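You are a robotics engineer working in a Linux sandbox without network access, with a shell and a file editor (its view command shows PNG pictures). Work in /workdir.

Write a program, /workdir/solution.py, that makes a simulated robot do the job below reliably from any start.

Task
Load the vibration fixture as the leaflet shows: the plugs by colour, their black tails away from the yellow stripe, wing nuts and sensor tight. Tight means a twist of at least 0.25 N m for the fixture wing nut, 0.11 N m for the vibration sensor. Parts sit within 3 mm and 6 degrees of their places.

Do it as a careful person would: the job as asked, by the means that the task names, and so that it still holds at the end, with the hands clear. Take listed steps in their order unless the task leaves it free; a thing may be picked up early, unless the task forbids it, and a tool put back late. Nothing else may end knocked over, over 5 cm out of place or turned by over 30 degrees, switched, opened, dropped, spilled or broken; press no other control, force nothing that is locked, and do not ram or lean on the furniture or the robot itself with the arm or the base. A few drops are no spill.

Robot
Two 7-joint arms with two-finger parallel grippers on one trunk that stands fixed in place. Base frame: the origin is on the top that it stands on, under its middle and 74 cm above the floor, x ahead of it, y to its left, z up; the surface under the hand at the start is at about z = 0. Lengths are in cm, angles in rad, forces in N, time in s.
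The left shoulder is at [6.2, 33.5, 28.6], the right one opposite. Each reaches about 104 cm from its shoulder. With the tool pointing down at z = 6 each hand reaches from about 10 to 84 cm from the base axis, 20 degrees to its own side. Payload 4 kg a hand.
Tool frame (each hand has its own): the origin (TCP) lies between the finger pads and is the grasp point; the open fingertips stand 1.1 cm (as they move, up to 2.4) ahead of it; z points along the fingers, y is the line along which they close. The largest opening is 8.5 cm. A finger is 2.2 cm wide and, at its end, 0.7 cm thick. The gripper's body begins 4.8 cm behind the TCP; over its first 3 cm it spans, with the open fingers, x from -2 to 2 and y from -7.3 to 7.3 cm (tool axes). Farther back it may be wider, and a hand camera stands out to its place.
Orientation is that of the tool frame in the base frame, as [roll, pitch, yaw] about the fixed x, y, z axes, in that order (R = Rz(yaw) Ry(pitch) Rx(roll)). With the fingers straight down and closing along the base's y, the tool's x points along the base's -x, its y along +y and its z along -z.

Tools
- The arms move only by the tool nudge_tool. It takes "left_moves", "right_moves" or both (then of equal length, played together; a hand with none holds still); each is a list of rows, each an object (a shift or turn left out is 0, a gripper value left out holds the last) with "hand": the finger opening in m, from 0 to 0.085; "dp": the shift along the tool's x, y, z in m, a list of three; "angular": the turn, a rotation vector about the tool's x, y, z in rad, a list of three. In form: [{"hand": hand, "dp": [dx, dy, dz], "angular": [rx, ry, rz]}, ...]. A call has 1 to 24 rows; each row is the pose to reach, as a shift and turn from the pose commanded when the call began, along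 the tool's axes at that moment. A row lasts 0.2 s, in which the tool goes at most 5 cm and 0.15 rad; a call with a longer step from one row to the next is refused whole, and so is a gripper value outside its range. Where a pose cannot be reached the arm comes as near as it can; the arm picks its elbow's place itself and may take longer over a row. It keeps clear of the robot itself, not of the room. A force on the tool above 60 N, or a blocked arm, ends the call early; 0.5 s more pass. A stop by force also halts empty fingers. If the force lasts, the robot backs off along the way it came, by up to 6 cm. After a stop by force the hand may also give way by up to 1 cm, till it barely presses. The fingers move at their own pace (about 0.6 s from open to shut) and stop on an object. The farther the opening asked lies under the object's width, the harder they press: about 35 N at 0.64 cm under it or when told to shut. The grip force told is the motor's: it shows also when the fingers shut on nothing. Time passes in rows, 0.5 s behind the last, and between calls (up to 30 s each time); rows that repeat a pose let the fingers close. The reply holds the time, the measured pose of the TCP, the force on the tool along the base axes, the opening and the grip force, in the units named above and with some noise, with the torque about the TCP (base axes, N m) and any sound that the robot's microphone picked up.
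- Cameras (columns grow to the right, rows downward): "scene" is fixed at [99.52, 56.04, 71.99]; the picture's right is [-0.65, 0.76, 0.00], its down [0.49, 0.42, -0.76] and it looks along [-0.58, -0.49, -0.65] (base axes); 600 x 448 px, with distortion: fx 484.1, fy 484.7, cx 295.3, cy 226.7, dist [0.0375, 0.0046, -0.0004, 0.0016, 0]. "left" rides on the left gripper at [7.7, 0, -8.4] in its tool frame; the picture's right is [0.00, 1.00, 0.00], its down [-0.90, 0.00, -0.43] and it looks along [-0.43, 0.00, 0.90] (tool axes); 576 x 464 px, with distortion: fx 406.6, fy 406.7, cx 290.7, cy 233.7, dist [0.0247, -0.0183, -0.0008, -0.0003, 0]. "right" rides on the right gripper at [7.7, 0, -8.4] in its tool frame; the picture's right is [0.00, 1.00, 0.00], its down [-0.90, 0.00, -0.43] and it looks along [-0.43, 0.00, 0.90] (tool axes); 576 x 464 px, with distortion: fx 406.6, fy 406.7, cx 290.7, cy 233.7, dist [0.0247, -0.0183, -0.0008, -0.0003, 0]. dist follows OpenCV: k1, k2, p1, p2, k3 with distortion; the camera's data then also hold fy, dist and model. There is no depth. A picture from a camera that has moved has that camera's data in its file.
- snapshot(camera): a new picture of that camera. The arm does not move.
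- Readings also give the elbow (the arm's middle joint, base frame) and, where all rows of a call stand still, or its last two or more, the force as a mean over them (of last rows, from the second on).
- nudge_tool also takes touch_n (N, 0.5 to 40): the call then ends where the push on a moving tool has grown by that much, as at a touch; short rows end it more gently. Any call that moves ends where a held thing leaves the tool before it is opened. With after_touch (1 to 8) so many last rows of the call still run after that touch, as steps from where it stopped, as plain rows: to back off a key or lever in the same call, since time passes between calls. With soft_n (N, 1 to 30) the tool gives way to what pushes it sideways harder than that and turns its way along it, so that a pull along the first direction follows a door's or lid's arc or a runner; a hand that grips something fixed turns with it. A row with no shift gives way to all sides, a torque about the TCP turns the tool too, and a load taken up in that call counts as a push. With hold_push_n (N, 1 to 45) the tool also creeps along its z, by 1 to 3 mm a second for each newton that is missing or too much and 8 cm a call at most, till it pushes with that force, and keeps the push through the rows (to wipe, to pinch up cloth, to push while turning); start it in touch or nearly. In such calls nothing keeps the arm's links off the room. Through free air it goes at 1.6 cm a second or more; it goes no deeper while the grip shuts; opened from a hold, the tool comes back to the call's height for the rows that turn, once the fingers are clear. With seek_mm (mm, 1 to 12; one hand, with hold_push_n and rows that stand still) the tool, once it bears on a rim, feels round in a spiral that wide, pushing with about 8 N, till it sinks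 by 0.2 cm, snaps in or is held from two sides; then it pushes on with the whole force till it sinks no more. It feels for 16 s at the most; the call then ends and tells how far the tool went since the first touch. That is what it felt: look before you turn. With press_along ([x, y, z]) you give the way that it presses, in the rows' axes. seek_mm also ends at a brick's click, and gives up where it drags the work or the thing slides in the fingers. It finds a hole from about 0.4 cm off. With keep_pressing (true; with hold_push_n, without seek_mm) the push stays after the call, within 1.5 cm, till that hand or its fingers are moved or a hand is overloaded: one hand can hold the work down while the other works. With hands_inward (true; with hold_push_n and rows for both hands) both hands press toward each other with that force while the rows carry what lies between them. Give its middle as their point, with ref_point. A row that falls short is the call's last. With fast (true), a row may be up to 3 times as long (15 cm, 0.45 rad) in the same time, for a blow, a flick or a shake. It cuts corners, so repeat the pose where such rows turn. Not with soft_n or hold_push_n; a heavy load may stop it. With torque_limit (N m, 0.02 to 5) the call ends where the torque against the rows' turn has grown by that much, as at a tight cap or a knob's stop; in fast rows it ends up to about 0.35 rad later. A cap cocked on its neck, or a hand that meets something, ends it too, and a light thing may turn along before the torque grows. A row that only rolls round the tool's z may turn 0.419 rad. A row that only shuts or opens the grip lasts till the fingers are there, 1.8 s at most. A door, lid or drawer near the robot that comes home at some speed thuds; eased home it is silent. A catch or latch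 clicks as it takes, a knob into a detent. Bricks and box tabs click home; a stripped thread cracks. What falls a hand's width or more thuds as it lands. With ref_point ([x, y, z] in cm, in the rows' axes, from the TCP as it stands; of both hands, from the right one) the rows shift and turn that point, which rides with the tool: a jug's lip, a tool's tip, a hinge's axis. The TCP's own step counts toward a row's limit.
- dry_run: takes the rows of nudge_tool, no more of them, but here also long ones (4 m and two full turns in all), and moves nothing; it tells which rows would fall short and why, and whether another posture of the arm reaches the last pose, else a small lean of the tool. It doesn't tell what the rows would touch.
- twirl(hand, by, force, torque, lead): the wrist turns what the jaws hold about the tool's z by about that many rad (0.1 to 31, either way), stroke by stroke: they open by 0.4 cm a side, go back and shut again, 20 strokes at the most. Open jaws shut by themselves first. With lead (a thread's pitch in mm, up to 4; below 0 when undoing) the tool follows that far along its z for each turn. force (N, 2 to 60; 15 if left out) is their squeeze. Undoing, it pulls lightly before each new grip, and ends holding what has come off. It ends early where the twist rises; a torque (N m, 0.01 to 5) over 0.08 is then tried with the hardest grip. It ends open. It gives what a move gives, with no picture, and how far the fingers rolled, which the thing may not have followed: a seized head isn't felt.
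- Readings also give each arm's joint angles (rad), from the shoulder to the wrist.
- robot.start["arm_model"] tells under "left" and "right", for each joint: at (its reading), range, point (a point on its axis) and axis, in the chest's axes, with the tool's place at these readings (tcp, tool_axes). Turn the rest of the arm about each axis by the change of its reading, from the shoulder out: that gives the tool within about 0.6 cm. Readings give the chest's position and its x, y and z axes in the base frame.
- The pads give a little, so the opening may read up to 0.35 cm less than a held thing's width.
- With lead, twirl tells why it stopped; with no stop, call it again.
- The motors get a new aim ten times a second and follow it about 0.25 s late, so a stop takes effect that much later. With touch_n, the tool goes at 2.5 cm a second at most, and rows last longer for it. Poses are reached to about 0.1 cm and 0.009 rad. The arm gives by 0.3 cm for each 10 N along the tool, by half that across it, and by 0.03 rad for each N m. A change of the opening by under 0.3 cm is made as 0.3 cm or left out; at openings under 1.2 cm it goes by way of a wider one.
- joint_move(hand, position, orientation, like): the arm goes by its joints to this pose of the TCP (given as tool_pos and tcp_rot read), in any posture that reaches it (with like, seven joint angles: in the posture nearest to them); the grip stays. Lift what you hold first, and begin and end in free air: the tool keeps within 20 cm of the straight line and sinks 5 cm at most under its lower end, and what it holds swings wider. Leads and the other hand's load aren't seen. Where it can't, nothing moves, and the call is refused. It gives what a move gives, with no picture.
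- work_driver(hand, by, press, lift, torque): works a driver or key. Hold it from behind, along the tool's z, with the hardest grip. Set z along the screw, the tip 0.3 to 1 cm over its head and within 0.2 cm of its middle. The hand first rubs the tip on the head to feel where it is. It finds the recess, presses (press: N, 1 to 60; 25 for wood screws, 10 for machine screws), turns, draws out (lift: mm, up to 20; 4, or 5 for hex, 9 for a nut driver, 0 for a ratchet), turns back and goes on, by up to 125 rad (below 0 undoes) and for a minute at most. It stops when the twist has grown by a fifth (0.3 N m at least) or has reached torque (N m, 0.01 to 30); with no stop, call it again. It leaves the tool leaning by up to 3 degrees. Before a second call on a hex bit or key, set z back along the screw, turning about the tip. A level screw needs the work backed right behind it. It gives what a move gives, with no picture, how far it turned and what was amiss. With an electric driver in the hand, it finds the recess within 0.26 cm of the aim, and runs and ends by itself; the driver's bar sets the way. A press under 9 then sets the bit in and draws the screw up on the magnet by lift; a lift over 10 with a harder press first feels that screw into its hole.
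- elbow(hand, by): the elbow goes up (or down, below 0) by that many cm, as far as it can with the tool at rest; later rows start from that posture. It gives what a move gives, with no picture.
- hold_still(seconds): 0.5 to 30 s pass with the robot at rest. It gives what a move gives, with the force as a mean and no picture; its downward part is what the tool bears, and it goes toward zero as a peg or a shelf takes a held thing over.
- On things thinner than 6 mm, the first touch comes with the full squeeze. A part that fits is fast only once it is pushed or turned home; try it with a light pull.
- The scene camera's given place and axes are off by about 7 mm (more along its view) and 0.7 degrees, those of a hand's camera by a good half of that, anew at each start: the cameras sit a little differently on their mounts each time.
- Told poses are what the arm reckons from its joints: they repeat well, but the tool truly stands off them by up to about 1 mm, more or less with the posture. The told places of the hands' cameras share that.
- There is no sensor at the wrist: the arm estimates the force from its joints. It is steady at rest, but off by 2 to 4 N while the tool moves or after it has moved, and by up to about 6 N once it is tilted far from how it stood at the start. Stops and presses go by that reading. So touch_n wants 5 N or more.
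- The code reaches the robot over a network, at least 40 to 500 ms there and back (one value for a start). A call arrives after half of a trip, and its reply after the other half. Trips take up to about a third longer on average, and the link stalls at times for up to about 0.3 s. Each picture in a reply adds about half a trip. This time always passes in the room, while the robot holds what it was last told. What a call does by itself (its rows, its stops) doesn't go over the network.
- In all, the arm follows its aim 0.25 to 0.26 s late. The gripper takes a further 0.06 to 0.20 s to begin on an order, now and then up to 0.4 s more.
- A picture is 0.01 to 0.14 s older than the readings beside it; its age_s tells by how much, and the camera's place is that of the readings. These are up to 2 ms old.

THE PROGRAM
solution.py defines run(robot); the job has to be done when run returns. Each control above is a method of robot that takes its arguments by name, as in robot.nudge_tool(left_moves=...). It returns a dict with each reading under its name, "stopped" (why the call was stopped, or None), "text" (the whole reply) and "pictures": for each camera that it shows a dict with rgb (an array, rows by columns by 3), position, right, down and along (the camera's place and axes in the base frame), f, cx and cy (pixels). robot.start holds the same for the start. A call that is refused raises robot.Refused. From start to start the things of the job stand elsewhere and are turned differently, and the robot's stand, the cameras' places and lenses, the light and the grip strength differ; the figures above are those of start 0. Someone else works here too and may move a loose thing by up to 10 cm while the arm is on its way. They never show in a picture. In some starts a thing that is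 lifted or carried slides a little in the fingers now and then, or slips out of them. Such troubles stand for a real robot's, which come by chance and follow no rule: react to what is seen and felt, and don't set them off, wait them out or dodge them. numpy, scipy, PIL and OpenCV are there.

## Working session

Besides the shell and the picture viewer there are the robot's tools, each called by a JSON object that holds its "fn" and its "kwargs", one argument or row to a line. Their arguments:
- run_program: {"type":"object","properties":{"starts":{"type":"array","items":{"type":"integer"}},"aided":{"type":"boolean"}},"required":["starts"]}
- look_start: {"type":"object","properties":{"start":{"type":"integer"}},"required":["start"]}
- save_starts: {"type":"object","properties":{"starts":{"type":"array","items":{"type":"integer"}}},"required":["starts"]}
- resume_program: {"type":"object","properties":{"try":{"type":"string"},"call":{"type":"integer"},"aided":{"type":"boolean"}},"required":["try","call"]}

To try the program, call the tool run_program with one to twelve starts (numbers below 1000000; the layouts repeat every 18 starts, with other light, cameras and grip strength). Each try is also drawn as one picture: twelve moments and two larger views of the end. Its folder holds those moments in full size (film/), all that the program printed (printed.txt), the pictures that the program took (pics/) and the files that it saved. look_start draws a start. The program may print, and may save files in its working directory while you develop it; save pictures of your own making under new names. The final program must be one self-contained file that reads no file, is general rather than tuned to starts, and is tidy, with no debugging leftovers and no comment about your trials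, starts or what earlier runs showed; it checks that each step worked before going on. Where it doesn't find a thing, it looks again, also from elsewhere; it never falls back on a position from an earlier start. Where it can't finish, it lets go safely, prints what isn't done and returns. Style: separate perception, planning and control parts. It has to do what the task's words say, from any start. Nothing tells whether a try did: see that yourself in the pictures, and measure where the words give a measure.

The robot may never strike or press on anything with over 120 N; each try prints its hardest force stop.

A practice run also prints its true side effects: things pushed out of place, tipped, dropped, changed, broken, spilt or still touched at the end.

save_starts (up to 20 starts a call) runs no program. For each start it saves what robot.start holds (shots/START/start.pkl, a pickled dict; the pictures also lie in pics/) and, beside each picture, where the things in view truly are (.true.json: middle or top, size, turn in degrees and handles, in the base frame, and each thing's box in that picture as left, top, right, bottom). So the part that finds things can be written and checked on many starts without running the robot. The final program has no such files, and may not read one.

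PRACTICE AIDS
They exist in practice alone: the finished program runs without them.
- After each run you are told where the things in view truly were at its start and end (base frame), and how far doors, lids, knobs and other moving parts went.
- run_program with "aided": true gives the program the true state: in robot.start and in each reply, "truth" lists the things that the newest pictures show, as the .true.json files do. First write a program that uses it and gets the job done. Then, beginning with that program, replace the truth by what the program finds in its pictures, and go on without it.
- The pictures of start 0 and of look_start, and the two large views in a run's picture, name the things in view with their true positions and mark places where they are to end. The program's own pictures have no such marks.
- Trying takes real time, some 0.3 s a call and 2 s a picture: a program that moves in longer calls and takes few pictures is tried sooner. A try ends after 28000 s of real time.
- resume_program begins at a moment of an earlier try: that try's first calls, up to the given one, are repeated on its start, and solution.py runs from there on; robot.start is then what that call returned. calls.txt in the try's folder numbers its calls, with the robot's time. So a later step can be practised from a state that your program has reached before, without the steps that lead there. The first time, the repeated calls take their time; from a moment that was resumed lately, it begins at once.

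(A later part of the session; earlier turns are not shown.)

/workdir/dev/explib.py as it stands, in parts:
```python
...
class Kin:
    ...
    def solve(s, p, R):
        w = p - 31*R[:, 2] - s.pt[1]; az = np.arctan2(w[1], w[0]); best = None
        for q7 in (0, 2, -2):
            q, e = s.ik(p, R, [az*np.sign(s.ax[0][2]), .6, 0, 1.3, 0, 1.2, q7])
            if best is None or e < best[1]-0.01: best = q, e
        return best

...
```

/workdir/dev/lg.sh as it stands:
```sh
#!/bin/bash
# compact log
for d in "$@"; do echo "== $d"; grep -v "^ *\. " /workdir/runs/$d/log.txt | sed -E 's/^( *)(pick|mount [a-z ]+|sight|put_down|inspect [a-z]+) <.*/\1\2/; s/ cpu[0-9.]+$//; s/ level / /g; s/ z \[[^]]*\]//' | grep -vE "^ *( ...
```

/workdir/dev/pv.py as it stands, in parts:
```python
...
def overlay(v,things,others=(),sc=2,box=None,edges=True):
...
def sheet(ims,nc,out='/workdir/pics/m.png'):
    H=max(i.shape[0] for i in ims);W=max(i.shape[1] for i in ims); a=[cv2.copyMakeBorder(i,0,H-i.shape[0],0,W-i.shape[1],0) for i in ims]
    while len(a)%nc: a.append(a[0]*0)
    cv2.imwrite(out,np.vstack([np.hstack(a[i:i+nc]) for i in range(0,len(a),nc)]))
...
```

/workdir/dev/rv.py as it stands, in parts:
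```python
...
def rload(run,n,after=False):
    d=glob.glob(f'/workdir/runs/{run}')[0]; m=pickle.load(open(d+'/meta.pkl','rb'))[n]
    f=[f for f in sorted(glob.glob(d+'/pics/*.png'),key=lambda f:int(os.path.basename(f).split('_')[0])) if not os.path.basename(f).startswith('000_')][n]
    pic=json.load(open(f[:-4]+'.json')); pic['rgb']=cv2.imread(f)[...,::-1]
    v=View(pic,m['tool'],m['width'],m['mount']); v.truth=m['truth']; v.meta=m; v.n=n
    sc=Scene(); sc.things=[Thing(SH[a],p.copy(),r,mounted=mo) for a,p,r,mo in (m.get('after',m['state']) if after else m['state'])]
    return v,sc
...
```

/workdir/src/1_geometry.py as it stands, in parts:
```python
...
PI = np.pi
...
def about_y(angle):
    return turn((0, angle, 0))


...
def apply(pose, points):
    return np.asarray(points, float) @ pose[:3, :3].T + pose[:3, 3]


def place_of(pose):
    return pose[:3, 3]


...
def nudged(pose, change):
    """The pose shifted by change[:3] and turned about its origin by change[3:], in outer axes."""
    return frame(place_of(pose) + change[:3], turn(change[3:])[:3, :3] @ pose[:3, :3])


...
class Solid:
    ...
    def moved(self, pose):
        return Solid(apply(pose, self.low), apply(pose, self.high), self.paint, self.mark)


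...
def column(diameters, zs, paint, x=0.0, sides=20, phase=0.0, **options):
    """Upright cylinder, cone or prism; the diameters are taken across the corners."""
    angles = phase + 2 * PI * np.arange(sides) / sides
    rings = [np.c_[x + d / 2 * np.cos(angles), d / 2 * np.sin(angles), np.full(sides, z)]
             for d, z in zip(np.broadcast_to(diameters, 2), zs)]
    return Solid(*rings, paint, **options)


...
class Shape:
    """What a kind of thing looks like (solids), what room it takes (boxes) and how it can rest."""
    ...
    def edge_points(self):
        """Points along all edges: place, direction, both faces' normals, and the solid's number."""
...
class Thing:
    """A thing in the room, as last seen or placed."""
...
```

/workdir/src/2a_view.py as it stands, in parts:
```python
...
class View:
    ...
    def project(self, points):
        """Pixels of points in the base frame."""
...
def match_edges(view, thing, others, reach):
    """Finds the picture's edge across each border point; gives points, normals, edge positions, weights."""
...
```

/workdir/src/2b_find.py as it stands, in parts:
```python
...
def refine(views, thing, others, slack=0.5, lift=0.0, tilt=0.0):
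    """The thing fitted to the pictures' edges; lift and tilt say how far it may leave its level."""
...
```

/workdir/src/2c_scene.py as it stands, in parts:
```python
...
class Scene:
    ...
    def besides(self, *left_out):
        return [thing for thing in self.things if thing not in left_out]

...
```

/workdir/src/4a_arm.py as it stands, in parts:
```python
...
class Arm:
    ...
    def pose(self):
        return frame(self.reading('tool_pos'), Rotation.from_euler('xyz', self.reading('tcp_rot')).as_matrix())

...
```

```bash
cd /workdir; echo "--- 3 saddle"; W=200 dev/lg.sh 025_start3 | awk '/next_transfer \[upper saddle/,0' | head -14; echo "--- 0 sensor";  W=200 dev/lg.sh 025_start0 | awk '/next_transfer \[vibr/,0' | head -24; echo '--- 14'; tail -12 runs/025_start14/log.txt | cut -c1-220; echo '--- 8'; tail -32 runs/025_start8/log.txt | sed -E 's/: the force on the tool.*/ TOUCH/; s/ cpu.*//' | cut -c1-200
```

```text
--- 3 saddle
next_transfer [upper saddle] -> [upper saddle,<T right <saddle [76.72, 6.12, 1.78] yaw 49.8 s0.95/0.96> grip [-2.3, 0.0, 0.35, 0.0, 4.57] to [52.0, 7.5, 5.0] seat st0.0 c2.3>] 
  recognise [v79] <saddle [76.72, 6.12, 1.78] yaw 49.8 s0.95/0.96> 3.00 -> False  d[0.0, 0.0, 0.0] r[0.0, 0.0, 0.0] sup0.96 TRUE [76.7, 6.1, 1.8] yaw -130.0 tilt 0
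  search right [76.72, 6.12, 1.78]
    take_stock [v80] -> None 
=> inspect False
next_transfer [upper saddle] -> [upper saddle,<T right <saddle [76.75, 6.15, 1.78] yaw 49.9 s0.97/0.99> grip [-2.3, 0.0, 0.35, 0.0, 4.57] to [52.0, 7.5, 5.0] seat st0.0 c2.3>] 
  recognise [v81] <saddle [76.75, 6.15, 1.78] yaw 49.9 s0.97/0.99> 3.00 -> False  d[0.0, 0.0, 0.0] r[0.0, 0.0, 0.0] sup0.99 TRUE [76.7, 6.1, 1.8] yaw -130.0 tilt 0
  search right [76.75, 6.15, 1.78]
    take_stock [v82] -> None 
=> inspect False
next_transfer [upper saddle] -> [upper saddle,<T right <saddle [76.75, 6.13, 1.78] yaw 49.9 s0.96/0.99> grip [-2.3, 0.0, 0.35, 0.0, 4.57] to [52.0, 7.5, 5.0] seat st0.0 c2.3>] 
  recognise [v83] <saddle [76.75, 6.13, 1.78] yaw 49.9 s0.96/0.99> 3.00 -> False  d[0.0, 0.0, 0.0] r[0.0, 0.0, 0.0] sup0.99 TRUE [76.7, 6.1, 1.8] yaw -130.0 tilt 0
  search right [76.75, 6.13, 1.78]
    take_stock [v84] -> None 
--- 0 sensor
next_transfer [vibration sensor] -> [vibration sensor,<T left <sensor [33.24, -3.94, 0.92] yaw -83.7 s0.89/0.82> grip [0.59, 0.0, 0.0, 0.0, 1.74] to [46.4, -4.2, 1.0] st0.0 c6.5>] 
  recognise [v88] <sensor [33.12, -4.06, 0.92] yaw -84.4 s0.88/0.83> 3.00 -> True  d[-0.12, 0.0, 0.11] r[0.0, -0.7, 0.0] sup0.83 TRUE [33.2, -4.1, 0.9] yaw -84.0 tilt 92
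next_transfer [vibration sensor] -> [vibration sensor,<T left <sensor [33.12, -4.06, 0.92] yaw -84.4 s0.88/0.83> grip [0.59, 0.0, 0.0, 0.0, 1.74] to [31.6, -4.2, 1.0] st0.0 c5.7>] 
put_down
next_transfer [vibration sensor] -> [vibration sensor,<T right <sensor [33.0, -5.0, 0.92] yaw -30.0 s0.88/0.83> grip [0.01, 0.0, -0.79, 0.0, 1.74] to [45.0, -5.0, 0.0] upright st0.0 c4.1>] 
  recognise [v89] <sensor [33.0, -5.0, 0.92] yaw -30.0 s0.88/0.83> 3.00 -> False  d[0.0, 0.0, 0.0] r[0.0, 0.0, 0.0] sup0.83 TRUE [33.0, -4.9, 0.9] yaw -31.0 tilt 92
  search right [33.0, -5.0, 0.92]
    take_stock [v90] -> None 
=> inspect False
next_transfer [vibration sensor] -> [vibration sensor,<T right <sensor [33.0, -4.92, 0.92] yaw -30.9 s0.90/0.93> grip [0.01, 0.0, -0.79, 0.0, 1.74] to [37.0, -5.0, 0.0] upright st0.0 c4.2>] 
  recognise [v91] <sensor [33.0, -4.92, 0.92] yaw -30.9 s0.90/0.93> 3.00 -> False  d[0.0, 0.0, 0.0] r[0.0, 0.0, 0.0] sup0.93 TRUE [33.0, -4.9, 0.9] yaw -31.0 tilt 92
  search right [33.0, -4.92, 0.92]
    take_stock [v92] -> None 
=> inspect False
next_transfer [vibration sensor] -> [vibration sensor,<T right <sensor [33.02, -4.93, 0.92] yaw -30.2 s0.87/0.83> grip [0.01, 0.0, -0.79, 0.0, 1.74] to [45.0, -5.0, 0.0] upright st0.0 c4.1>] 
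  recognise [v93] <sensor [33.02, -4.93, 0.92] yaw -30.2 s0.87/0.83> 3.00 -> False  d[0.0, 0.0, 0.0] r[0.0, 0.0, 0.0] sup0.83 TRUE [33.0, -4.9, 0.9] yaw -31.0 tilt 92
  search right [33.02, -4.93, 0.92]
    take_stock [v94] -> None 
=> inspect False
next_transfer [vibration sensor] -> [vibration sensor,<T right <sensor [33.0, -4.91, 0.92] yaw -30.2 s0.89/0.86> grip [0.01, 0.0, -0.79, 0.0, 1.74] to [37.0, -5.0, 0.0] upright st0.0 c4.2>] 
  recognise [v95] <sensor [33.0, -4.91, 0.92] yaw -30.2 s0.89/0.86> 3.00 -> False  d[0.0, 0.0, 0.0] r[0.0, 0.0, 0.0] sup0.86 TRUE [33.0, -4.9, 0.9] yaw -31.0 tilt 92
  search right [33.0, -4.91, 0.92]
    take_stock [v96] -> None 
=> inspect False
--- 14
  . 223.2 nudge r 2  [17.77, -3.19, 10.94] w 5.88 F [0.3, 0.9, -1.2] Mz -0.04 q [-0.8, 0.4, 1.5] 
  . 224.3 nudge r 1  [17.76, -3.2, 10.93] w 5.88 F [0.3, 1.2, -0.9] Mz -0.02 q [-0.8, 0.4, 1.5] 
  track_fixture v24 -> True  d[-0.06, 0.04, -0.0] r[0.0, -0.0, -0.1] sup0.84 TRUE [19.6, -3.4, 5.7] yaw 174.0 tilt 0 z [0.0, 11.5] cpu0.0
  track_part v24 <saddle level [19.6, -3.52, 3.18] yaw 173.6 s0.90/0.92> -> True  d[0.01, 0.06, 0.0] r[0.0, 0.0, -0.2] sup0.92 TRUE [19.6, -3.4, 3.2] yaw -6.0 tilt 0 z [1.4, 5.0] cpu0.0
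next_transfer [lower blue plug,lower orange plug,lower grey plug] -> [lower blue plug,<T left <blue plug level [11.89, -22.58, 1.39] yaw 147.1 s0.82/0.94> grip [2.27, 0.0, 0.0, 0.0, 1.79] to [24.2, -4.0, 3.6] seat st0.0 
. 230.9 nudge r 24 h8.5  [28.21, -47.64, 37.57] w 8.53 F [0.2, 0.5, -1.7] Mz 0.08 q [-0.1, 0.0, 0.4] 
. 232.6 nudge r 4 h8.5  [30.02, -55.05, 41.97] w 8.53 F [0.0, -0.3, 0.6] Mz 0.04 q [0.0, -0.0, 0.0] 
. 233.8 nudge l 1  [29.95, 54.99, 42.04] w 8.53 F [-0.3, 0.4, 0.4] Mz -0.03 q [1.5, 0.2, -0.2] 
. 235.2 nudge l 1  [29.95, 54.99, 42.04] w 8.53 F [-0.4, 0.5, 0.3] Mz -0.03 q [1.5, 0.2, -0.2] 
. 236.4 nudge l 1  [29.95, 54.99, 42.04] w 8.53 F [-0.4, 0.4, 0.3] Mz -0.03 q [1.5, 0.2, -0.2] 
. 237.6 nudge l 1 h8.5  [29.95, 54.98, 42.04] w 8.53 F [-0.4, 0.4, 0.2] Mz -0.02 q [1.5, 0.2, -0.2] 
END sim 237.6 real 316 cpu 73 undone ['lower blue plug', 'lower orange plug', 'lower grey plug', 'upper saddle', 'upper grey plug', 'upper blue plug', 'upper orange plug', 'clamp bar', 'left wing nut', 'right wing nut', 
--- 8
  recognise [v97,v98] <wing nut rolled left [64.99, -5.17, 0.84] yaw 28.8 s0.75/0.65> 3.00 -> True  d[-0.12, -0.0, -0.1] r[-0.2, -1.2, 19.5] sup0.65 TRUE [64.9, -5.3, 0.8] yaw -61.0 tilt 90 z [-0.6, 2
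=> inspect True
next_transfer [left wing nut,right wing nut] -> [left wing nut,<T right <wing nut rolled left [64.99, -5.17, 0.84] yaw 28.8 s0.75/0.65> grip [0.0, 0.0, 0.11] to [64.1, -5.5, 0.8] level st0.0 c5.4>] 
. 938.5 nudge l 19 h8.5  [29.85, 55.1, 41.96] w 8.52 F [0.2, -2.5, -0.7] Mz 0.1 q [0.2, -0.0, 0.0] 
. 943.3 nudge r 21 h4.6  [66.35, -5.59, 10.6] w 4.64 F [-1.5, 0.9, -1.2] Mz -0.17 q [0.2, -0.3, 0.2] 
inspect right <wing nut rolled left [64.99, -5.17, 0.84] yaw 28.8 s0.75/0.65>
  . 944.2 nudge r 1  [66.4, -5.69, 10.5] w 4.64 F [-0.9, -0.1, -1.4] Mz 0.02 q [0.2, -0.3, 0.2] 
  . 945.4 nudge r 2  [68.28, -9.1, 10.03] w 4.64 F [-1.9, 1.2, -0.2] Mz -0.02 q [0.2, -0.3, 0.3] 
  . 946.2 nudge r 1  [68.28, -9.11, 10.07] w 4.64 F [-2.2, 1.4, -0.3] Mz -0.04 q [0.2, -0.3, 0.3] 
  recognise [v99,v100] <wing nut rolled left [64.88, -5.1, 0.84] yaw 27.6 s0.77/0.64> 3.00 -> True  d[0.13, -0.05, -0.06] r[-0.4, -1.2, -0.0] sup0.64 TRUE [64.9, -5.3, 0.8] yaw -61.0 tilt 90 z [-0.6, 
=> inspect True
next_transfer [left wing nut,right wing nut] -> [left wing nut,<T right <wing nut rolled left [64.88, -5.1, 0.84] yaw 27.6 s0.77/0.64> grip [0.0, 0.0, 0.11] to [64.1, -5.5, 0.8] level st0.0 c4.8>] 
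pick <T right <wing nut rolled left [64.88, -5.1, 0.84] yaw 27.6 s0.77/0.64> grip [0.0, 0.0, 0.11] to [64.1, -5.5, 0.8] level st0.0 c4.8>
  . 949.4 nudge r 2 h4.6  [66.03, -5.18, 5.76] w 4.64 F [-0.5, -0.4, -0.2] Mz -0.02 q [0.2, -0.3, 0.2] 
  . 952.0 nudge r 9 {'touch_n': 6.0} [65.87, -4.9, 2.46] w 4.64 F [-2.2, 0.1, 0.0] Mz 0.05 q [0.2, -0.3, 0.2] row 9 (right hand) TOUCH
  . 952.8 nudge r 1  [65.9, -4.89, 2.46] w 4.64 F [-1.6, 0.8, -0.8] Mz 0.06 q [0.2, -0.3, 0.2] 
  . 954.2 nudge r 2 h3.3  [65.93, -4.93, 2.54] w 3.87 F [-1.9, 0.7, 2.0] Mz -0.01 q [0.2, -0.3, 0.2] 
  . 955.4 nudge r 3  [65.84, -4.91, 5.47] w 3.87 F [-1.7, -0.1, -0.4] Mz -0.21 q [0.2, -0.3, 0.2] 
=> pick True
put_down <T right <wing nut rolled left [64.91, -5.16, 3.76] yaw 27.6 s0.77/0.64> grip [0.0, 0.0, 0.11] to [64.1, -5.5, 0.8] level st0.0 c4.8>
  . 956.4 nudge r 2  [65.93, -4.54, 6.06] w 3.87 F [-1.6, -2.2, -0.8] Mz -0.09 q [0.2, -0.2, 0.2] 
  . 958.9 nudge r 9 {'touch_n': 5.0} [65.88, -4.56, 2.47] w 3.87 F [-0.6, 1.9, 0.6] Mz 0.08 q [0.2, -0.2, 0.2] row 9 (right hand) TOUCH
  . 960.1 nudge r 2 h5.2  [65.87, -4.56, 2.47] w 5.24 F [-0.9, 2.3, 0.6] Mz 0.08 q [0.2, -0.2, 0.2] 
  . 961.2 nudge r 2  [65.9, -4.54, 7.53] w 5.24 F [-0.3, 0.3, 0.7] Mz -0.02 q [0.2, -0.2, 0.2] 
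next_transfer [left wing nut,right wing nut] -> [left wing nut,<T left <wing nut level [65.0, -5.0, 0.85] yaw 30.0 s0.77/0.64> grip [0.0, 0.0, 0.0] to [64.6, -1.2, 0.4] upright st0.0 c3.8>] 
. 966.9 nudge r 22 h8.5  [30.0, -55.04, 42.1] w 8.52 F [-0.7, 0.3, 0.6] Mz 0.14 q [0.8, -0.0, 0.0] 
. 971.6 nudge l 20 h4.6  [65.43, -4.81, 10.35] w 4.64 F [1.7, -1.3, 0.7] Mz -0.01 q [-0.2, 0.2, -1.1] 
. 973.5 nudge l 7  [65.29, -4.61, 19.83] w 4.64 F [0.3, -1.4, 0.0] Mz 0.12 q [-0.2, 0.1, -1.1] 
. 974.7 nudge l 5  [65.12, -4.58, 20.58] w 4.64 F [0.7, -0.5, 0.0] Mz 0.13 q [-0.2, 0.1, -1.1] 
. 975.9 nudge l 5  [65.05, -4.51, 21.46] w 4.64 F [0.4, -0.9, -1.8] Mz 0.12 q [-0.1, 0.1, -1.1] 
. 981.2 nudge l 19 h8.5  [29.92, 55.02, 42.13] w 8.52 F [1.3, -0.5, 0.5] Mz 0.05 q [0.3, -0.0, 0.0] 
END sim 981.2 real 1030
```

```bash
cd /workdir; for k in 8 0; do W=250 dev/lg.sh 025_start$k | awk '/next_transfer \[left wing/,/vibration/' | sed -E 's/next_transfer [^<]*<T/T/; s/<wing nut //g; s/ 3.00 -> / /; s/ d\[[^]]*\] r\[[^]]*\] sup[0-9.]+//' | cut -c1-150 | head -${N:-62}; echo; done
```

```text
T left [51.18, -8.79, 0.85] yaw 148.7 s0.93/0.88> grip [0.0, 0.0, 0.0] to [65.0, -4.5, 0.4] upright st0.0 c4.7>] 
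  recognise [v63,v64] [51.25, -8.93, 0.85] yaw 150.0 s0.77/0.58> True  TRUE [51.0, -9.0, 0.9] yaw -121.0 tilt 90
T left [51.25, -8.93, 0.85] yaw 150.0 s0.77/0.58> grip [0.0, 0.0, 0.0] to [65.0, -4.5, 0.4] upright st0.0 c4.1>] 
put_down
T left upright [65.0, -5.0, 1.01] yaw -0.0 s0.77/0.58> grip [0.0, 0.0, 0.0, 0.0, 1.69] to [49.6, 25.0, 9.8] seat st3.1 c3.5>] 
  recognise [v65,v66] upright [65.09, -4.31, 1.01] yaw 1.6 s0.71/0.79> True  TRUE [65.1, -4.4, 1.0] yaw 1.0 tilt 0
T left upright [65.09, -4.31, 1.01] yaw 1.6 s0.71/0.79> grip [0.0, 0.0, 0.0, 0.0, 1.69] to [49.6, 25.0, 9.8] seat st3.1 c2.7>] 
mount left wing nut
    track_held v67 upright [49.9, 25.45, 14.51] yaw 49.0 s0.71/0.09> -> False  TRUE [49.5, 25.0, 14.5] yaw 44.0 tilt 1
    !! Trouble the wing nut is not seen in the fingers
  !! Trouble the wing nut is not seen in the fingers
put_down
  !! Slipped the wing nut slipped out of the fingers
search left [65.17, -4.08, 4.57]
  take_stock [v68] -> None 
T left [63.82, 0.77, 0.84] yaw 101.8 s0.58/0.55> grip [0.0, 0.0, 0.0] to [64.6, -1.2, 0.4] upright st0.0 c2.6>] 
  recognise [v69,v70] nose down [63.8, 0.76, 0.78] yaw 108.3 s0.89/0.83> True  TRUE [63.7, 0.7, 0.8] yaw 18.0 tilt 129
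T left nose down [63.8, 0.76, 0.78] yaw 108.3 s0.89/0.83> grip [0.0, 0.0, 0.0] to [64.6, -1.2, 0.4] upright st0.0 c2.8>] 
put_down
T left upright [65.0, -1.0, 1.01] yaw 120.0 s0.89/0.83> grip [0.0, 3.14, 0.0, 0.0, 1.69] to [49.6, 25.0, 9.8] seat st3.1 c2.7>] 
  recognise [v71,v72] rolled left [65.53, -0.97, 0.84] yaw 30.1 s0.93/0.86> True  TRUE [65.4, -1.1, 0.8] yaw -60.0 tilt 90
T left rolled left [65.53, -0.97, 0.84] yaw 30.1 s0.93/0.86> grip [0.0, 0.0, -0.11] to [64.6, -1.2, 0.4] upright st0.0 c6.0>] 
=> pick False
T left rolled left [65.53, -0.97, 0.84] yaw 30.1 s0.93/0.86> grip [0.0, 0.0, 0.0] to [64.6, -1.2, 0.4] upright st0.0 c5.8>] 
  recognise [v73,v74] rolled left [65.5, -1.23, 0.84] yaw 28.5 s0.68/0.30> True  TRUE [65.5, -1.2, 0.8] yaw -61.0 tilt 90
T right rolled left [65.5, -1.23, 0.84] yaw 28.5 s0.68/0.30> grip [0.0, 0.0, 0.11] to [64.1, -5.5, 0.8] st0.0 c6.0>] 
  recognise [v75,v76] rolled left [65.5, -1.03, 0.84] yaw 29.0 s0.78/0.72> True  TRUE [65.5, -1.2, 0.8] yaw -61.0 tilt 90
T right rolled left [65.5, -1.03, 0.84] yaw 29.0 s0.78/0.72> grip [0.0, 0.0, 0.11] to [64.1, -5.5, 0.8] st0.0 c5.4>] 
put_down
T left [65.0, -5.0, 0.85] yaw 30.0 s0.78/0.72> grip [0.0, 0.0, 0.0] to [64.6, -1.2, 0.4] upright st0.0 c3.8>] 
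  recognise [v77,v78] rolled left [65.01, -5.13, 0.84] yaw 29.2 s0.76/0.67> True  TRUE [64.9, -5.2, 0.8] yaw -60.0 tilt 90
T right rolled left [65.01, -5.13, 0.84] yaw 29.2 s0.76/0.67> grip [0.0, 0.0, 0.11] to [64.1, -5.5, 0.8] st0.0 c5.4>] 
  recognise [v79,v80] rolled left [64.91, -5.09, 0.84] yaw 28.2 s0.77/0.70> True  TRUE [64.9, -5.2, 0.8] yaw -60.0 tilt 90
T right rolled left [64.91, -5.09, 0.84] yaw 28.2 s0.77/0.70> grip [0.0, 0.0, 0.11] to [64.1, -5.5, 0.8] st0.0 c4.8>] 
put_down
T left [65.0, -5.0, 0.85] yaw 30.0 s0.77/0.70> grip [0.0, 0.0, 0.0] to [64.6, -1.2, 0.4] upright st0.0 c3.8>] 
  recognise [v81,v82] rolled left [65.11, -4.95, 0.84] yaw 28.0 s0.77/0.72> True  TRUE [65.0, -5.1, 0.8] yaw -61.0 tilt 90
T right rolled left [65.11, -4.95, 0.84] yaw 28.0 s0.77/0.72> grip [0.0, 0.0, 0.11] to [64.1, -5.5, 0.8] st0.0 c5.4>] 
  recognise [v83,v84] rolled left [65.03, -4.91, 0.84] yaw 27.8 s0.78/0.69> True  TRUE [65.0, -5.1, 0.8] yaw -61.0 tilt 90
T right rolled left [65.03, -4.91, 0.84] yaw 27.8 s0.78/0.69> grip [0.0, 0.0, 0.11] to [64.1, -5.5, 0.8] st0.0 c4.8>] 
put_down
T left [65.0, -5.0, 0.85] yaw 30.0 s0.78/0.69> grip [0.0, 0.0, 0.0] to [64.6, -1.2, 0.4] upright st0.0 c3.8>] 
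  recognise [v85,v86] rolled left [65.09, -5.04, 0.84] yaw 27.4 s0.76/0.67> True  TRUE [65.0, -5.1, 0.8] yaw -62.0 tilt 90
T right rolled left [65.09, -5.04, 0.84] yaw 27.4 s0.76/0.67> grip [0.0, 0.0, 0.11] to [64.1, -5.5, 0.8] st0.0 c5.4>] 
  recognise [v87,v88] rolled left [65.03, -4.99, 0.84] yaw 28.1 s0.78/0.73> True  TRUE [65.0, -5.1, 0.8] yaw -62.0 tilt 90
T right rolled left [65.03, -4.99, 0.84] yaw 28.1 s0.78/0.73> grip [0.0, 0.0, 0.11] to [64.1, -5.5, 0.8] st0.0 c4.8>] 
put_down
T left [65.0, -5.0, 0.85] yaw 30.0 s0.78/0.73> grip [0.0, 0.0, 0.0] to [64.6, -1.2, 0.4] upright st0.0 c3.8>] 
  recognise [v89,v90] rolled left [65.06, -5.09, 0.84] yaw 28.3 s0.77/0.71> True  TRUE [65.0, -5.2, 0.8] yaw -61.0 tilt 90
T right rolled left [65.06, -5.09, 0.84] yaw 28.3 s0.77/0.71> grip [0.0, 0.0, 0.11] to [64.1, -5.5, 0.8] st0.0 c5.4>] 
  recognise [v91,v92] rolled left [64.96, -5.05, 0.84] yaw 27.3 s0.77/0.63> True  TRUE [65.0, -5.2, 0.8] yaw -61.0 tilt 90
T right rolled left [64.96, -5.05, 0.84] yaw 27.3 s0.77/0.63> grip [0.0, 0.0, 0.11] to [64.1, -5.5, 0.8] st0.0 c4.8>] 
put_down
T left [65.0, -5.0, 0.85] yaw 30.0 s0.77/0.63> grip [0.0, 0.0, 0.0] to [64.6, -1.2, 0.4] upright st0.0 c3.8>] 
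  recognise [v93,v94] rolled left [65.08, -5.02, 0.84] yaw 28.4 s0.77/0.69> True  TRUE [65.0, -5.1, 0.8] yaw -61.0 tilt 90
T right rolled left [65.08, -5.02, 0.84] yaw 28.4 s0.77/0.69> grip [0.0, 0.0, 0.11] to [64.1, -5.5, 0.8] st0.0 c5.4>] 
  recognise [v95,v96] rolled left [64.99, -4.97, 0.84] yaw 27.2 s0.77/0.68> True  TRUE [65.0, -5.1, 0.8] yaw -61.0 tilt 90
T right rolled left [64.99, -4.97, 0.84] yaw 27.2 s0.77/0.68> grip [0.0, 0.0, 0.11] to [64.1, -5.5, 0.8] st0.0 c4.8>] 
put_down
T left [65.0, -5.0, 0.85] yaw 30.0 s0.77/0.68> grip [0.0, 0.0, 0.0] to [64.6, -1.2, 0.4] upright st0.0 c3.8>] 
  recognise [v97,v98] rolled left [64.99, -5.17, 0.84] yaw 28.8 s0.75/0.65> True  TRUE [64.9, -5.3, 0.8] yaw -61.0 tilt 90
T right rolled left [64.99, -5.17, 0.84] yaw 28.8 s0.75/0.65> grip [0.0, 0.0, 0.11] to [64.1, -5.5, 0.8] st0.0 c5.4>] 

T left [48.38, -6.1, 0.85] yaw -111.1 s0.95/0.88> grip [0.0, 0.0, 0.0] to [57.2, -4.6, 0.4] upright st0.0 c2.6>] 
  recognise [v74,v75] [48.3, -6.07, 0.85] yaw -111.3 s0.70/0.42> True  TRUE [48.3, -6.2, 0.9] yaw -21.0 tilt 90
T left [48.3, -6.07, 0.85] yaw -111.3 s0.70/0.42> grip [0.0, 0.0, 0.0] to [57.2, -4.6, 0.4] upright st0.0 c2.0>] 
put_down
T left upright [57.0, -5.0, 1.01] yaw -30.0 s0.70/0.42> grip [0.0, 0.0, 0.0, 0.0, 1.69] to [36.1, 12.2, 9.8] seat st3.1 c2.4>] 
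  recognise [v76,v77] upright [57.14, -4.47, 1.01] yaw -26.6 s0.67/0.81> True  TRUE [57.2, -4.4, 1.0] yaw -26.0 tilt 0
T left upright [57.14, -4.47, 1.01] yaw -26.6 s0.67/0.81> grip [0.0, 0.0, 0.0, 0.0, 1.69] to [36.1, 12.2, 9.8] seat st3.1 c1.9>] 
mount left wing nut
    track_held v78 upright [36.18, 12.38, 14.47] yaw 32.6 s0.67/0.41> -> True  TRUE [36.2, 12.5, 14.6] yaw 33.0 tilt 1
    track_fixture v78 -> True  TRUE [44.9, 12.6, 5.7] yaw 3.0 tilt 0
  start_on left [36.05, 12.06, 9.82]
  => start_on True
  screw_down left [36.05, 12.06, 9.82] 3.14
    proves_tight left Thread(stud=1.7, entry=0.8, pitch=0.125, strokes=(3.141592653589793, 1.5707963267948966), 
    => proves_tight True
  => screw_down True
  track_fixture v79 -> True  TRUE [44.8, 12.7, 5.7] yaw 2.0 tilt 0
  track_part v79 upright [36.21, 12.12, 10.83] yaw -8.7 s0.67/0.23> -> True  TRUE [36.1, 12.4, 10.9] yaw 7.0 tilt 0
T left [41.51, 2.21, 0.85] yaw 56.7 s0.93/0.89> grip [3.14, 0.0, 0.0] to [44.5, -5.9, 0.8] st0.0 c6.1>] 
  recognise [v80,v81] [41.4, 2.23, 0.85] yaw 55.6 s0.81/0.65> True  TRUE [41.5, 2.2, 0.9] yaw 146.0 tilt 90
T left [41.4, 2.23, 0.85] yaw 55.6 s0.81/0.65> grip [3.14, 0.0, 0.0] to [44.5, -5.9, 0.8] st0.0 c5.5>] 
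put_down
T left [45.0, -5.0, 0.85] yaw 60.0 s0.81/0.65> grip [0.0, 0.0, 0.0] to [57.2, -4.6, 0.4] upright st0.0 c2.9>] 
  recognise [v82,v83] rolled right [44.71, -5.0, 0.84] yaw 67.1 s0.70/0.36> True  TRUE [44.8, -4.9, 0.8] yaw 154.0 tilt 90
T left rolled right [44.71, -5.0, 0.84] yaw 67.1 s0.70/0.36> grip [0.0, 0.0, -0.11] to [57.2, -4.6, 0.4] upright st0.0 c2.6>] 
put_down
T left upright [57.0, -5.0, 1.01] yaw -30.0 s0.70/0.36> grip [0.0, 0.0, 0.0, 0.0, 1.69] to [53.5, 12.9, 9.8] seat st3.1 c2.4>] 
  recognise [v84,v85] upright [57.87, -3.6, 1.01] yaw 33.8 s0.53/0.83> True  TRUE [57.9, -3.6, 1.0] yaw -146.0 tilt 0
T left upright [57.87, -3.6, 1.01] yaw 33.8 s0.53/0.83> grip [0.0, 0.0, 0.0, 0.0, 1.69] to [53.5, 12.9, 9.8] seat st3.1 c2.4>] 
mount right wing nut
    track_held v86 upright [53.59, 12.87, 14.4] yaw 32.1 s0.53/0.51> -> True  TRUE [53.6, 12.9, 14.4] yaw -148.0 tilt 0
    track_fixture v86 -> True  TRUE [44.8, 12.7, 5.7] yaw 2.0 tilt 0
  start_on left [53.58, 12.89, 9.82]
  => start_on True
  screw_down left [53.58, 12.89, 9.82] 3.14
    proves_tight left Thread(stud=1.7, entry=0.8, pitch=0.125, strokes=(3.141592653589793, 1.5707963267948966), 
    => proves_tight True
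  => screw_down True
  track_fixture v87 -> True  TRUE [44.9, 12.7, 5.7] yaw 2.0 tilt 0
  track_part v87 upright [53.54, 12.99, 10.83] yaw -30.5 s0.53/0.36> -> True  TRUE [53.6, 13.0, 10.9] yaw 178.0 tilt 0
T left <sensor [33.24, -3.94, 0.92] yaw -83.7 s0.89/0.82> grip [0.59, 0.0, 0.0, 0.0, 1.74] to [46.4, -4.2, 1.0] st0.0 c6.5>] 
```

```bash
cd /workdir; python dev/rv.py 3 1.05 025_start3:79 025_start0:89 025_start8:67 025_start0:78 025_start0:72 025_start8:61
```

```text
(no output)
```

View /workdir/pics/m.png

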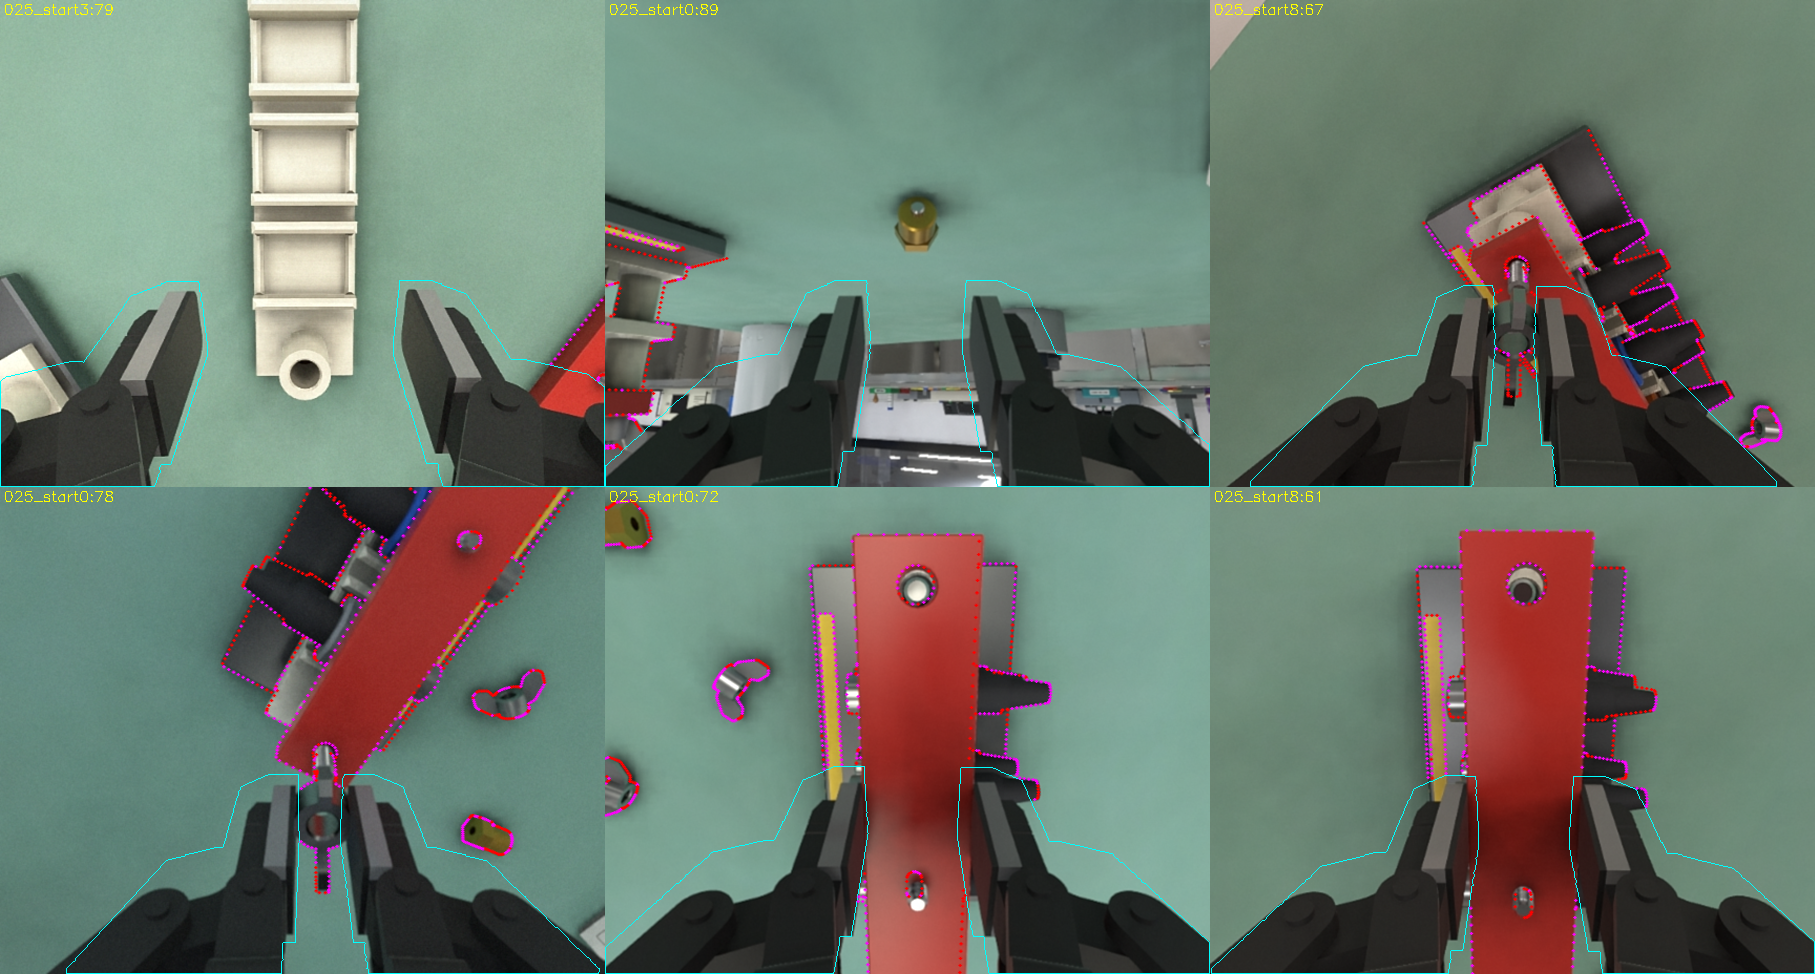

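```bash
cd /workdir; cat > /tmp/a.py <<'E'
exec(open('/workdir/dev/rv.py').read().split("if __name__")[0])
ims=[]
for run,n,box in (('025_start8',25,(195,60,385,400)),('025_start0',25,(200,70,390,410)),('025_start8',24,(195,60,385,400))):
    v,sc=rload(run,n,True)
    t=min([t for t in sc.things if 'plug' in t.shape.name],key=lambda t:np.linalg.norm(t.middle-apply(v.tool,(0,0,3))))
    s=3.0; im=overlay(v,[t],sc.things,sc=s); x0,y0,x1,y1=[int(b*s) for b in box]; ims.append(im[y0:y1,x0:x1])
sheet(ims,3)
E
python /tmp/a.py
```

```text
(no output)
```

View /workdir/pics/m.png

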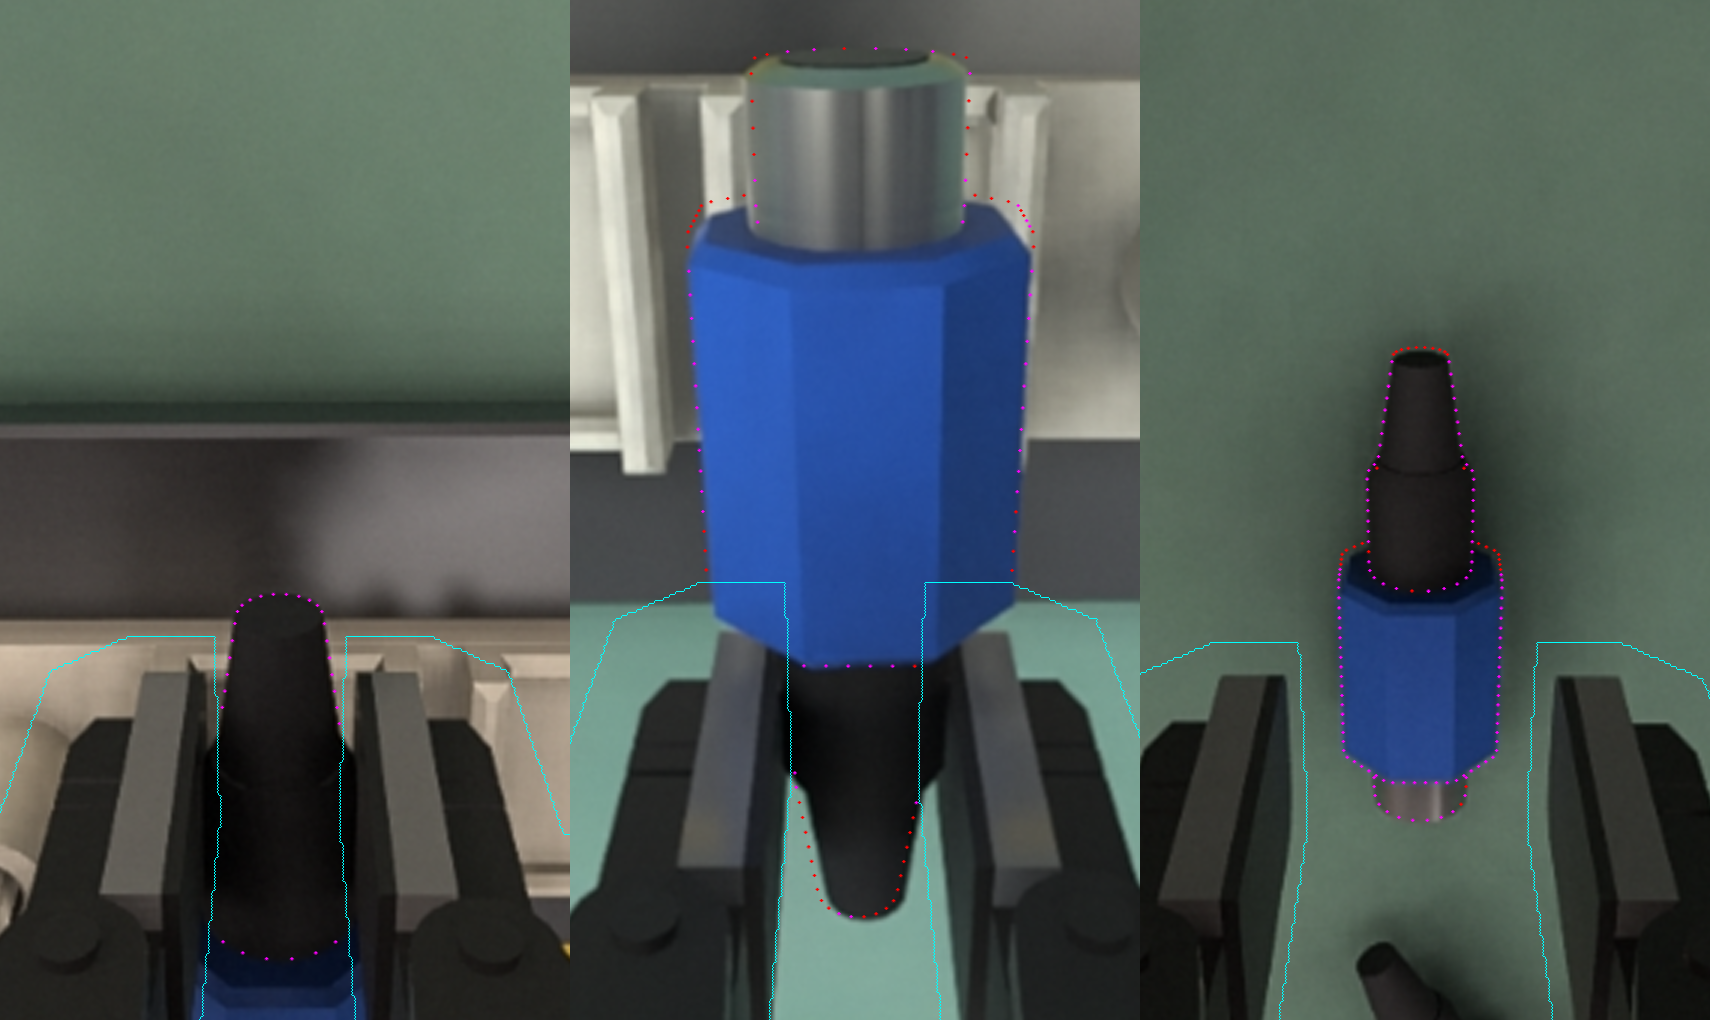

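```bash
cd /workdir; cat > dev/dim_plug2.py <<'E'
exec(open('/workdir/dev/rv.py').read().split("if __name__")[0])
names='W L ch nd nl nc td tl c1 c2 cl'.split(); d0=np.array([2.79,1.8,0.15,1.78,3.02,0.12,1.79,3.54,1.49,0.89,5.6])
from functools import lru_cache
@lru_cache(maxsize=200)
def mk(colour,d):
    W,L,ch,nd,nl,nc,td,tl,c1,c2,cl=d; a=W/np.cos(PI/8); b=a-2*ch
    o=dict(sides=8,phase=PI/8)
    S=[column((b,a),(-L,ch-L),colour,**o),column(a,(ch-L,L-ch),colour,**o),column((a,b),(L-ch,L),colour,**o),
       column((nd-2*nc,nd),(-nl,nc-nl),'metal'),column(nd,(nc-nl,-L),'metal'),column(td,(L,tl),'dark'),column((c1,c2),(tl,cl),'dark')]
    return Shape(colour+' plug',[s.moved(about_y(PI/2)) for s in S],None,spacing=0.2)
obs=[]
for run,ns in (('025_start0',(24,25,26,27,34,35,41,55,59,60,68,69)),('025_start8',(24,27,28,30,31,49,50,52,53)),('025_start3',(26,27,31,32,37,38,40,49))):
    for n in ns:
        v,sc=rload(run,n,True)
        T=[t for t in sc.things if 'plug' in t.shape.name and not t.mounted]
        if not T: continue
        t=min(T,key=lambda t:np.linalg.norm(t.middle-apply(v.tool,(0,0,3))))
        if np.linalg.norm(t.middle-place_of(v.tool))>14: continue
        held=t.pose[2,3]>3; col=t.shape.name.split()[0]
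        f=refine([v],Thing(mk(col,tuple(d0)),t.pose),sc.besides(t),0.3,0.3 if held else 0.03,0.05 if held else 0.005)
        obs.append([v,col,f.pose,sc.besides(t),held])
d=d0.copy()
def pts(shape): return shape.edge_points
for it in range(5):
    H=np.diag(1/np.full(len(d),0.1)**2); g=H@(d-d0)*-1; sup=[]
    for o in obs:
        v,col,P,oth,held=o; sh=mk(col,tuple(d))
        f=refine([v],Thing(sh,P),oth,0.08,0.2 if held else 0.01,0.03 if held else 0.002); o[2]=P=f.pose; sup.append(f.support)
        p,nn,e,w=match_edges(v,Thing(sh,P),oth,4 if it<2 else 2.5)
        allp=sh.edge_points[0]; idx=[np.linalg.norm(allp-q,axis=1).argmin() for q in p]
        m=(v.project(apply(P,p))*nn).sum(1)-e; J=[]
        for k in range(len(d)):
            dd=d.copy(); dd[k]+=1e-3; q=mk(col,tuple(dd)).edge_points[0]
            J.append(((v.project(apply(P,q[idx]))*nn).sum(1)-e-m)/1e-3 if len(q)==len(allp) else 0*m)
        for k in range(6):
            c=np.zeros(6); c[k]=1e-4; J.append(((v.project(apply(nudged(P,c),p))*nn).sum(1)-e-m)/1e-4)
        J=np.array(J).T; W=w/(1+(m/0.8)**2)/4; A=J.T*W@J; b=-J.T*W@m; n=len(d)
        A[n:,n:]+=np.diag(1/np.array([1,1,.2 if held else .03,.03 if held else .003,.03 if held else .003,.3])**2)
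        K=A[:n,n:]@np.linalg.inv(A[n:,n:]); H+=A[:n,:n]-K@A[n:,:n]; g+=b[:n]-K@b[n:]
    d=d+np.linalg.solve(H,g); print(dict(zip(names,d.round(3).tolist())),np.mean(sup).round(2))
print(np.round(sup,2),[int(o[4]) for o in obs])
E
python dev/dim_plug2.py
```

```text
{'W': 2.787, 'L': 1.8, 'ch': 0.141, 'nd': 1.792, 'nl': 3.02, 'nc': 0.087, 'td': 1.789, 'tl': 3.597, 'c1': 1.47, 'c2': 0.873, 'cl': 5.599} 0.69
{'W': 2.786, 'L': 1.791, 'ch': 0.127, 'nd': 1.794, 'nl': 3.004, 'nc': 0.045, 'td': 1.787, 'tl': 3.624, 'c1': 1.454, 'c2': 0.873, 'cl': 5.595} 0.73
{'W': 2.786, 'L': 1.786, 'ch': 0.119, 'nd': 1.796, 'nl': 2.995, 'nc': 0.021, 'td': 1.786, 'tl': 3.637, 'c1': 1.446, 'c2': 0.874, 'cl': 5.591} 0.74
{'W': 2.786, 'L': 1.781, 'ch': 0.112, 'nd': 1.797, 'nl': 2.988, 'nc': 0.004, 'td': 1.785, 'tl': 3.644, 'c1': 1.441, 'c2': 0.875, 'cl': 5.588} 0.74
{'W': 2.786, 'L': 1.775, 'ch': 0.105, 'nd': 1.798, 'nl': 2.984, 'nc': 0.002, 'td': 1.784, 'tl': 3.648, 'c1': 1.44, 'c2': 0.874, 'cl': 5.585} 0.71
[0.66 0.68 0.75 0.64 0.63 0.73 0.82 0.77 0.52 0.6  0.96 0.8  0.93 0.94 0.93 0.57 0.74 0.64 0.62 0.75 0.5  0.71 0.64 0.72 0.6  0.66 0.68 0.67 0.63] [0, 1, 0, 1, 0, 1, 0, 0, 0, 1, 0, 1, 0, 0, 1, 0, 1, 0, 1, 0, 1, 0, 1, 0, 1, 0, 1, 1, 0]
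```

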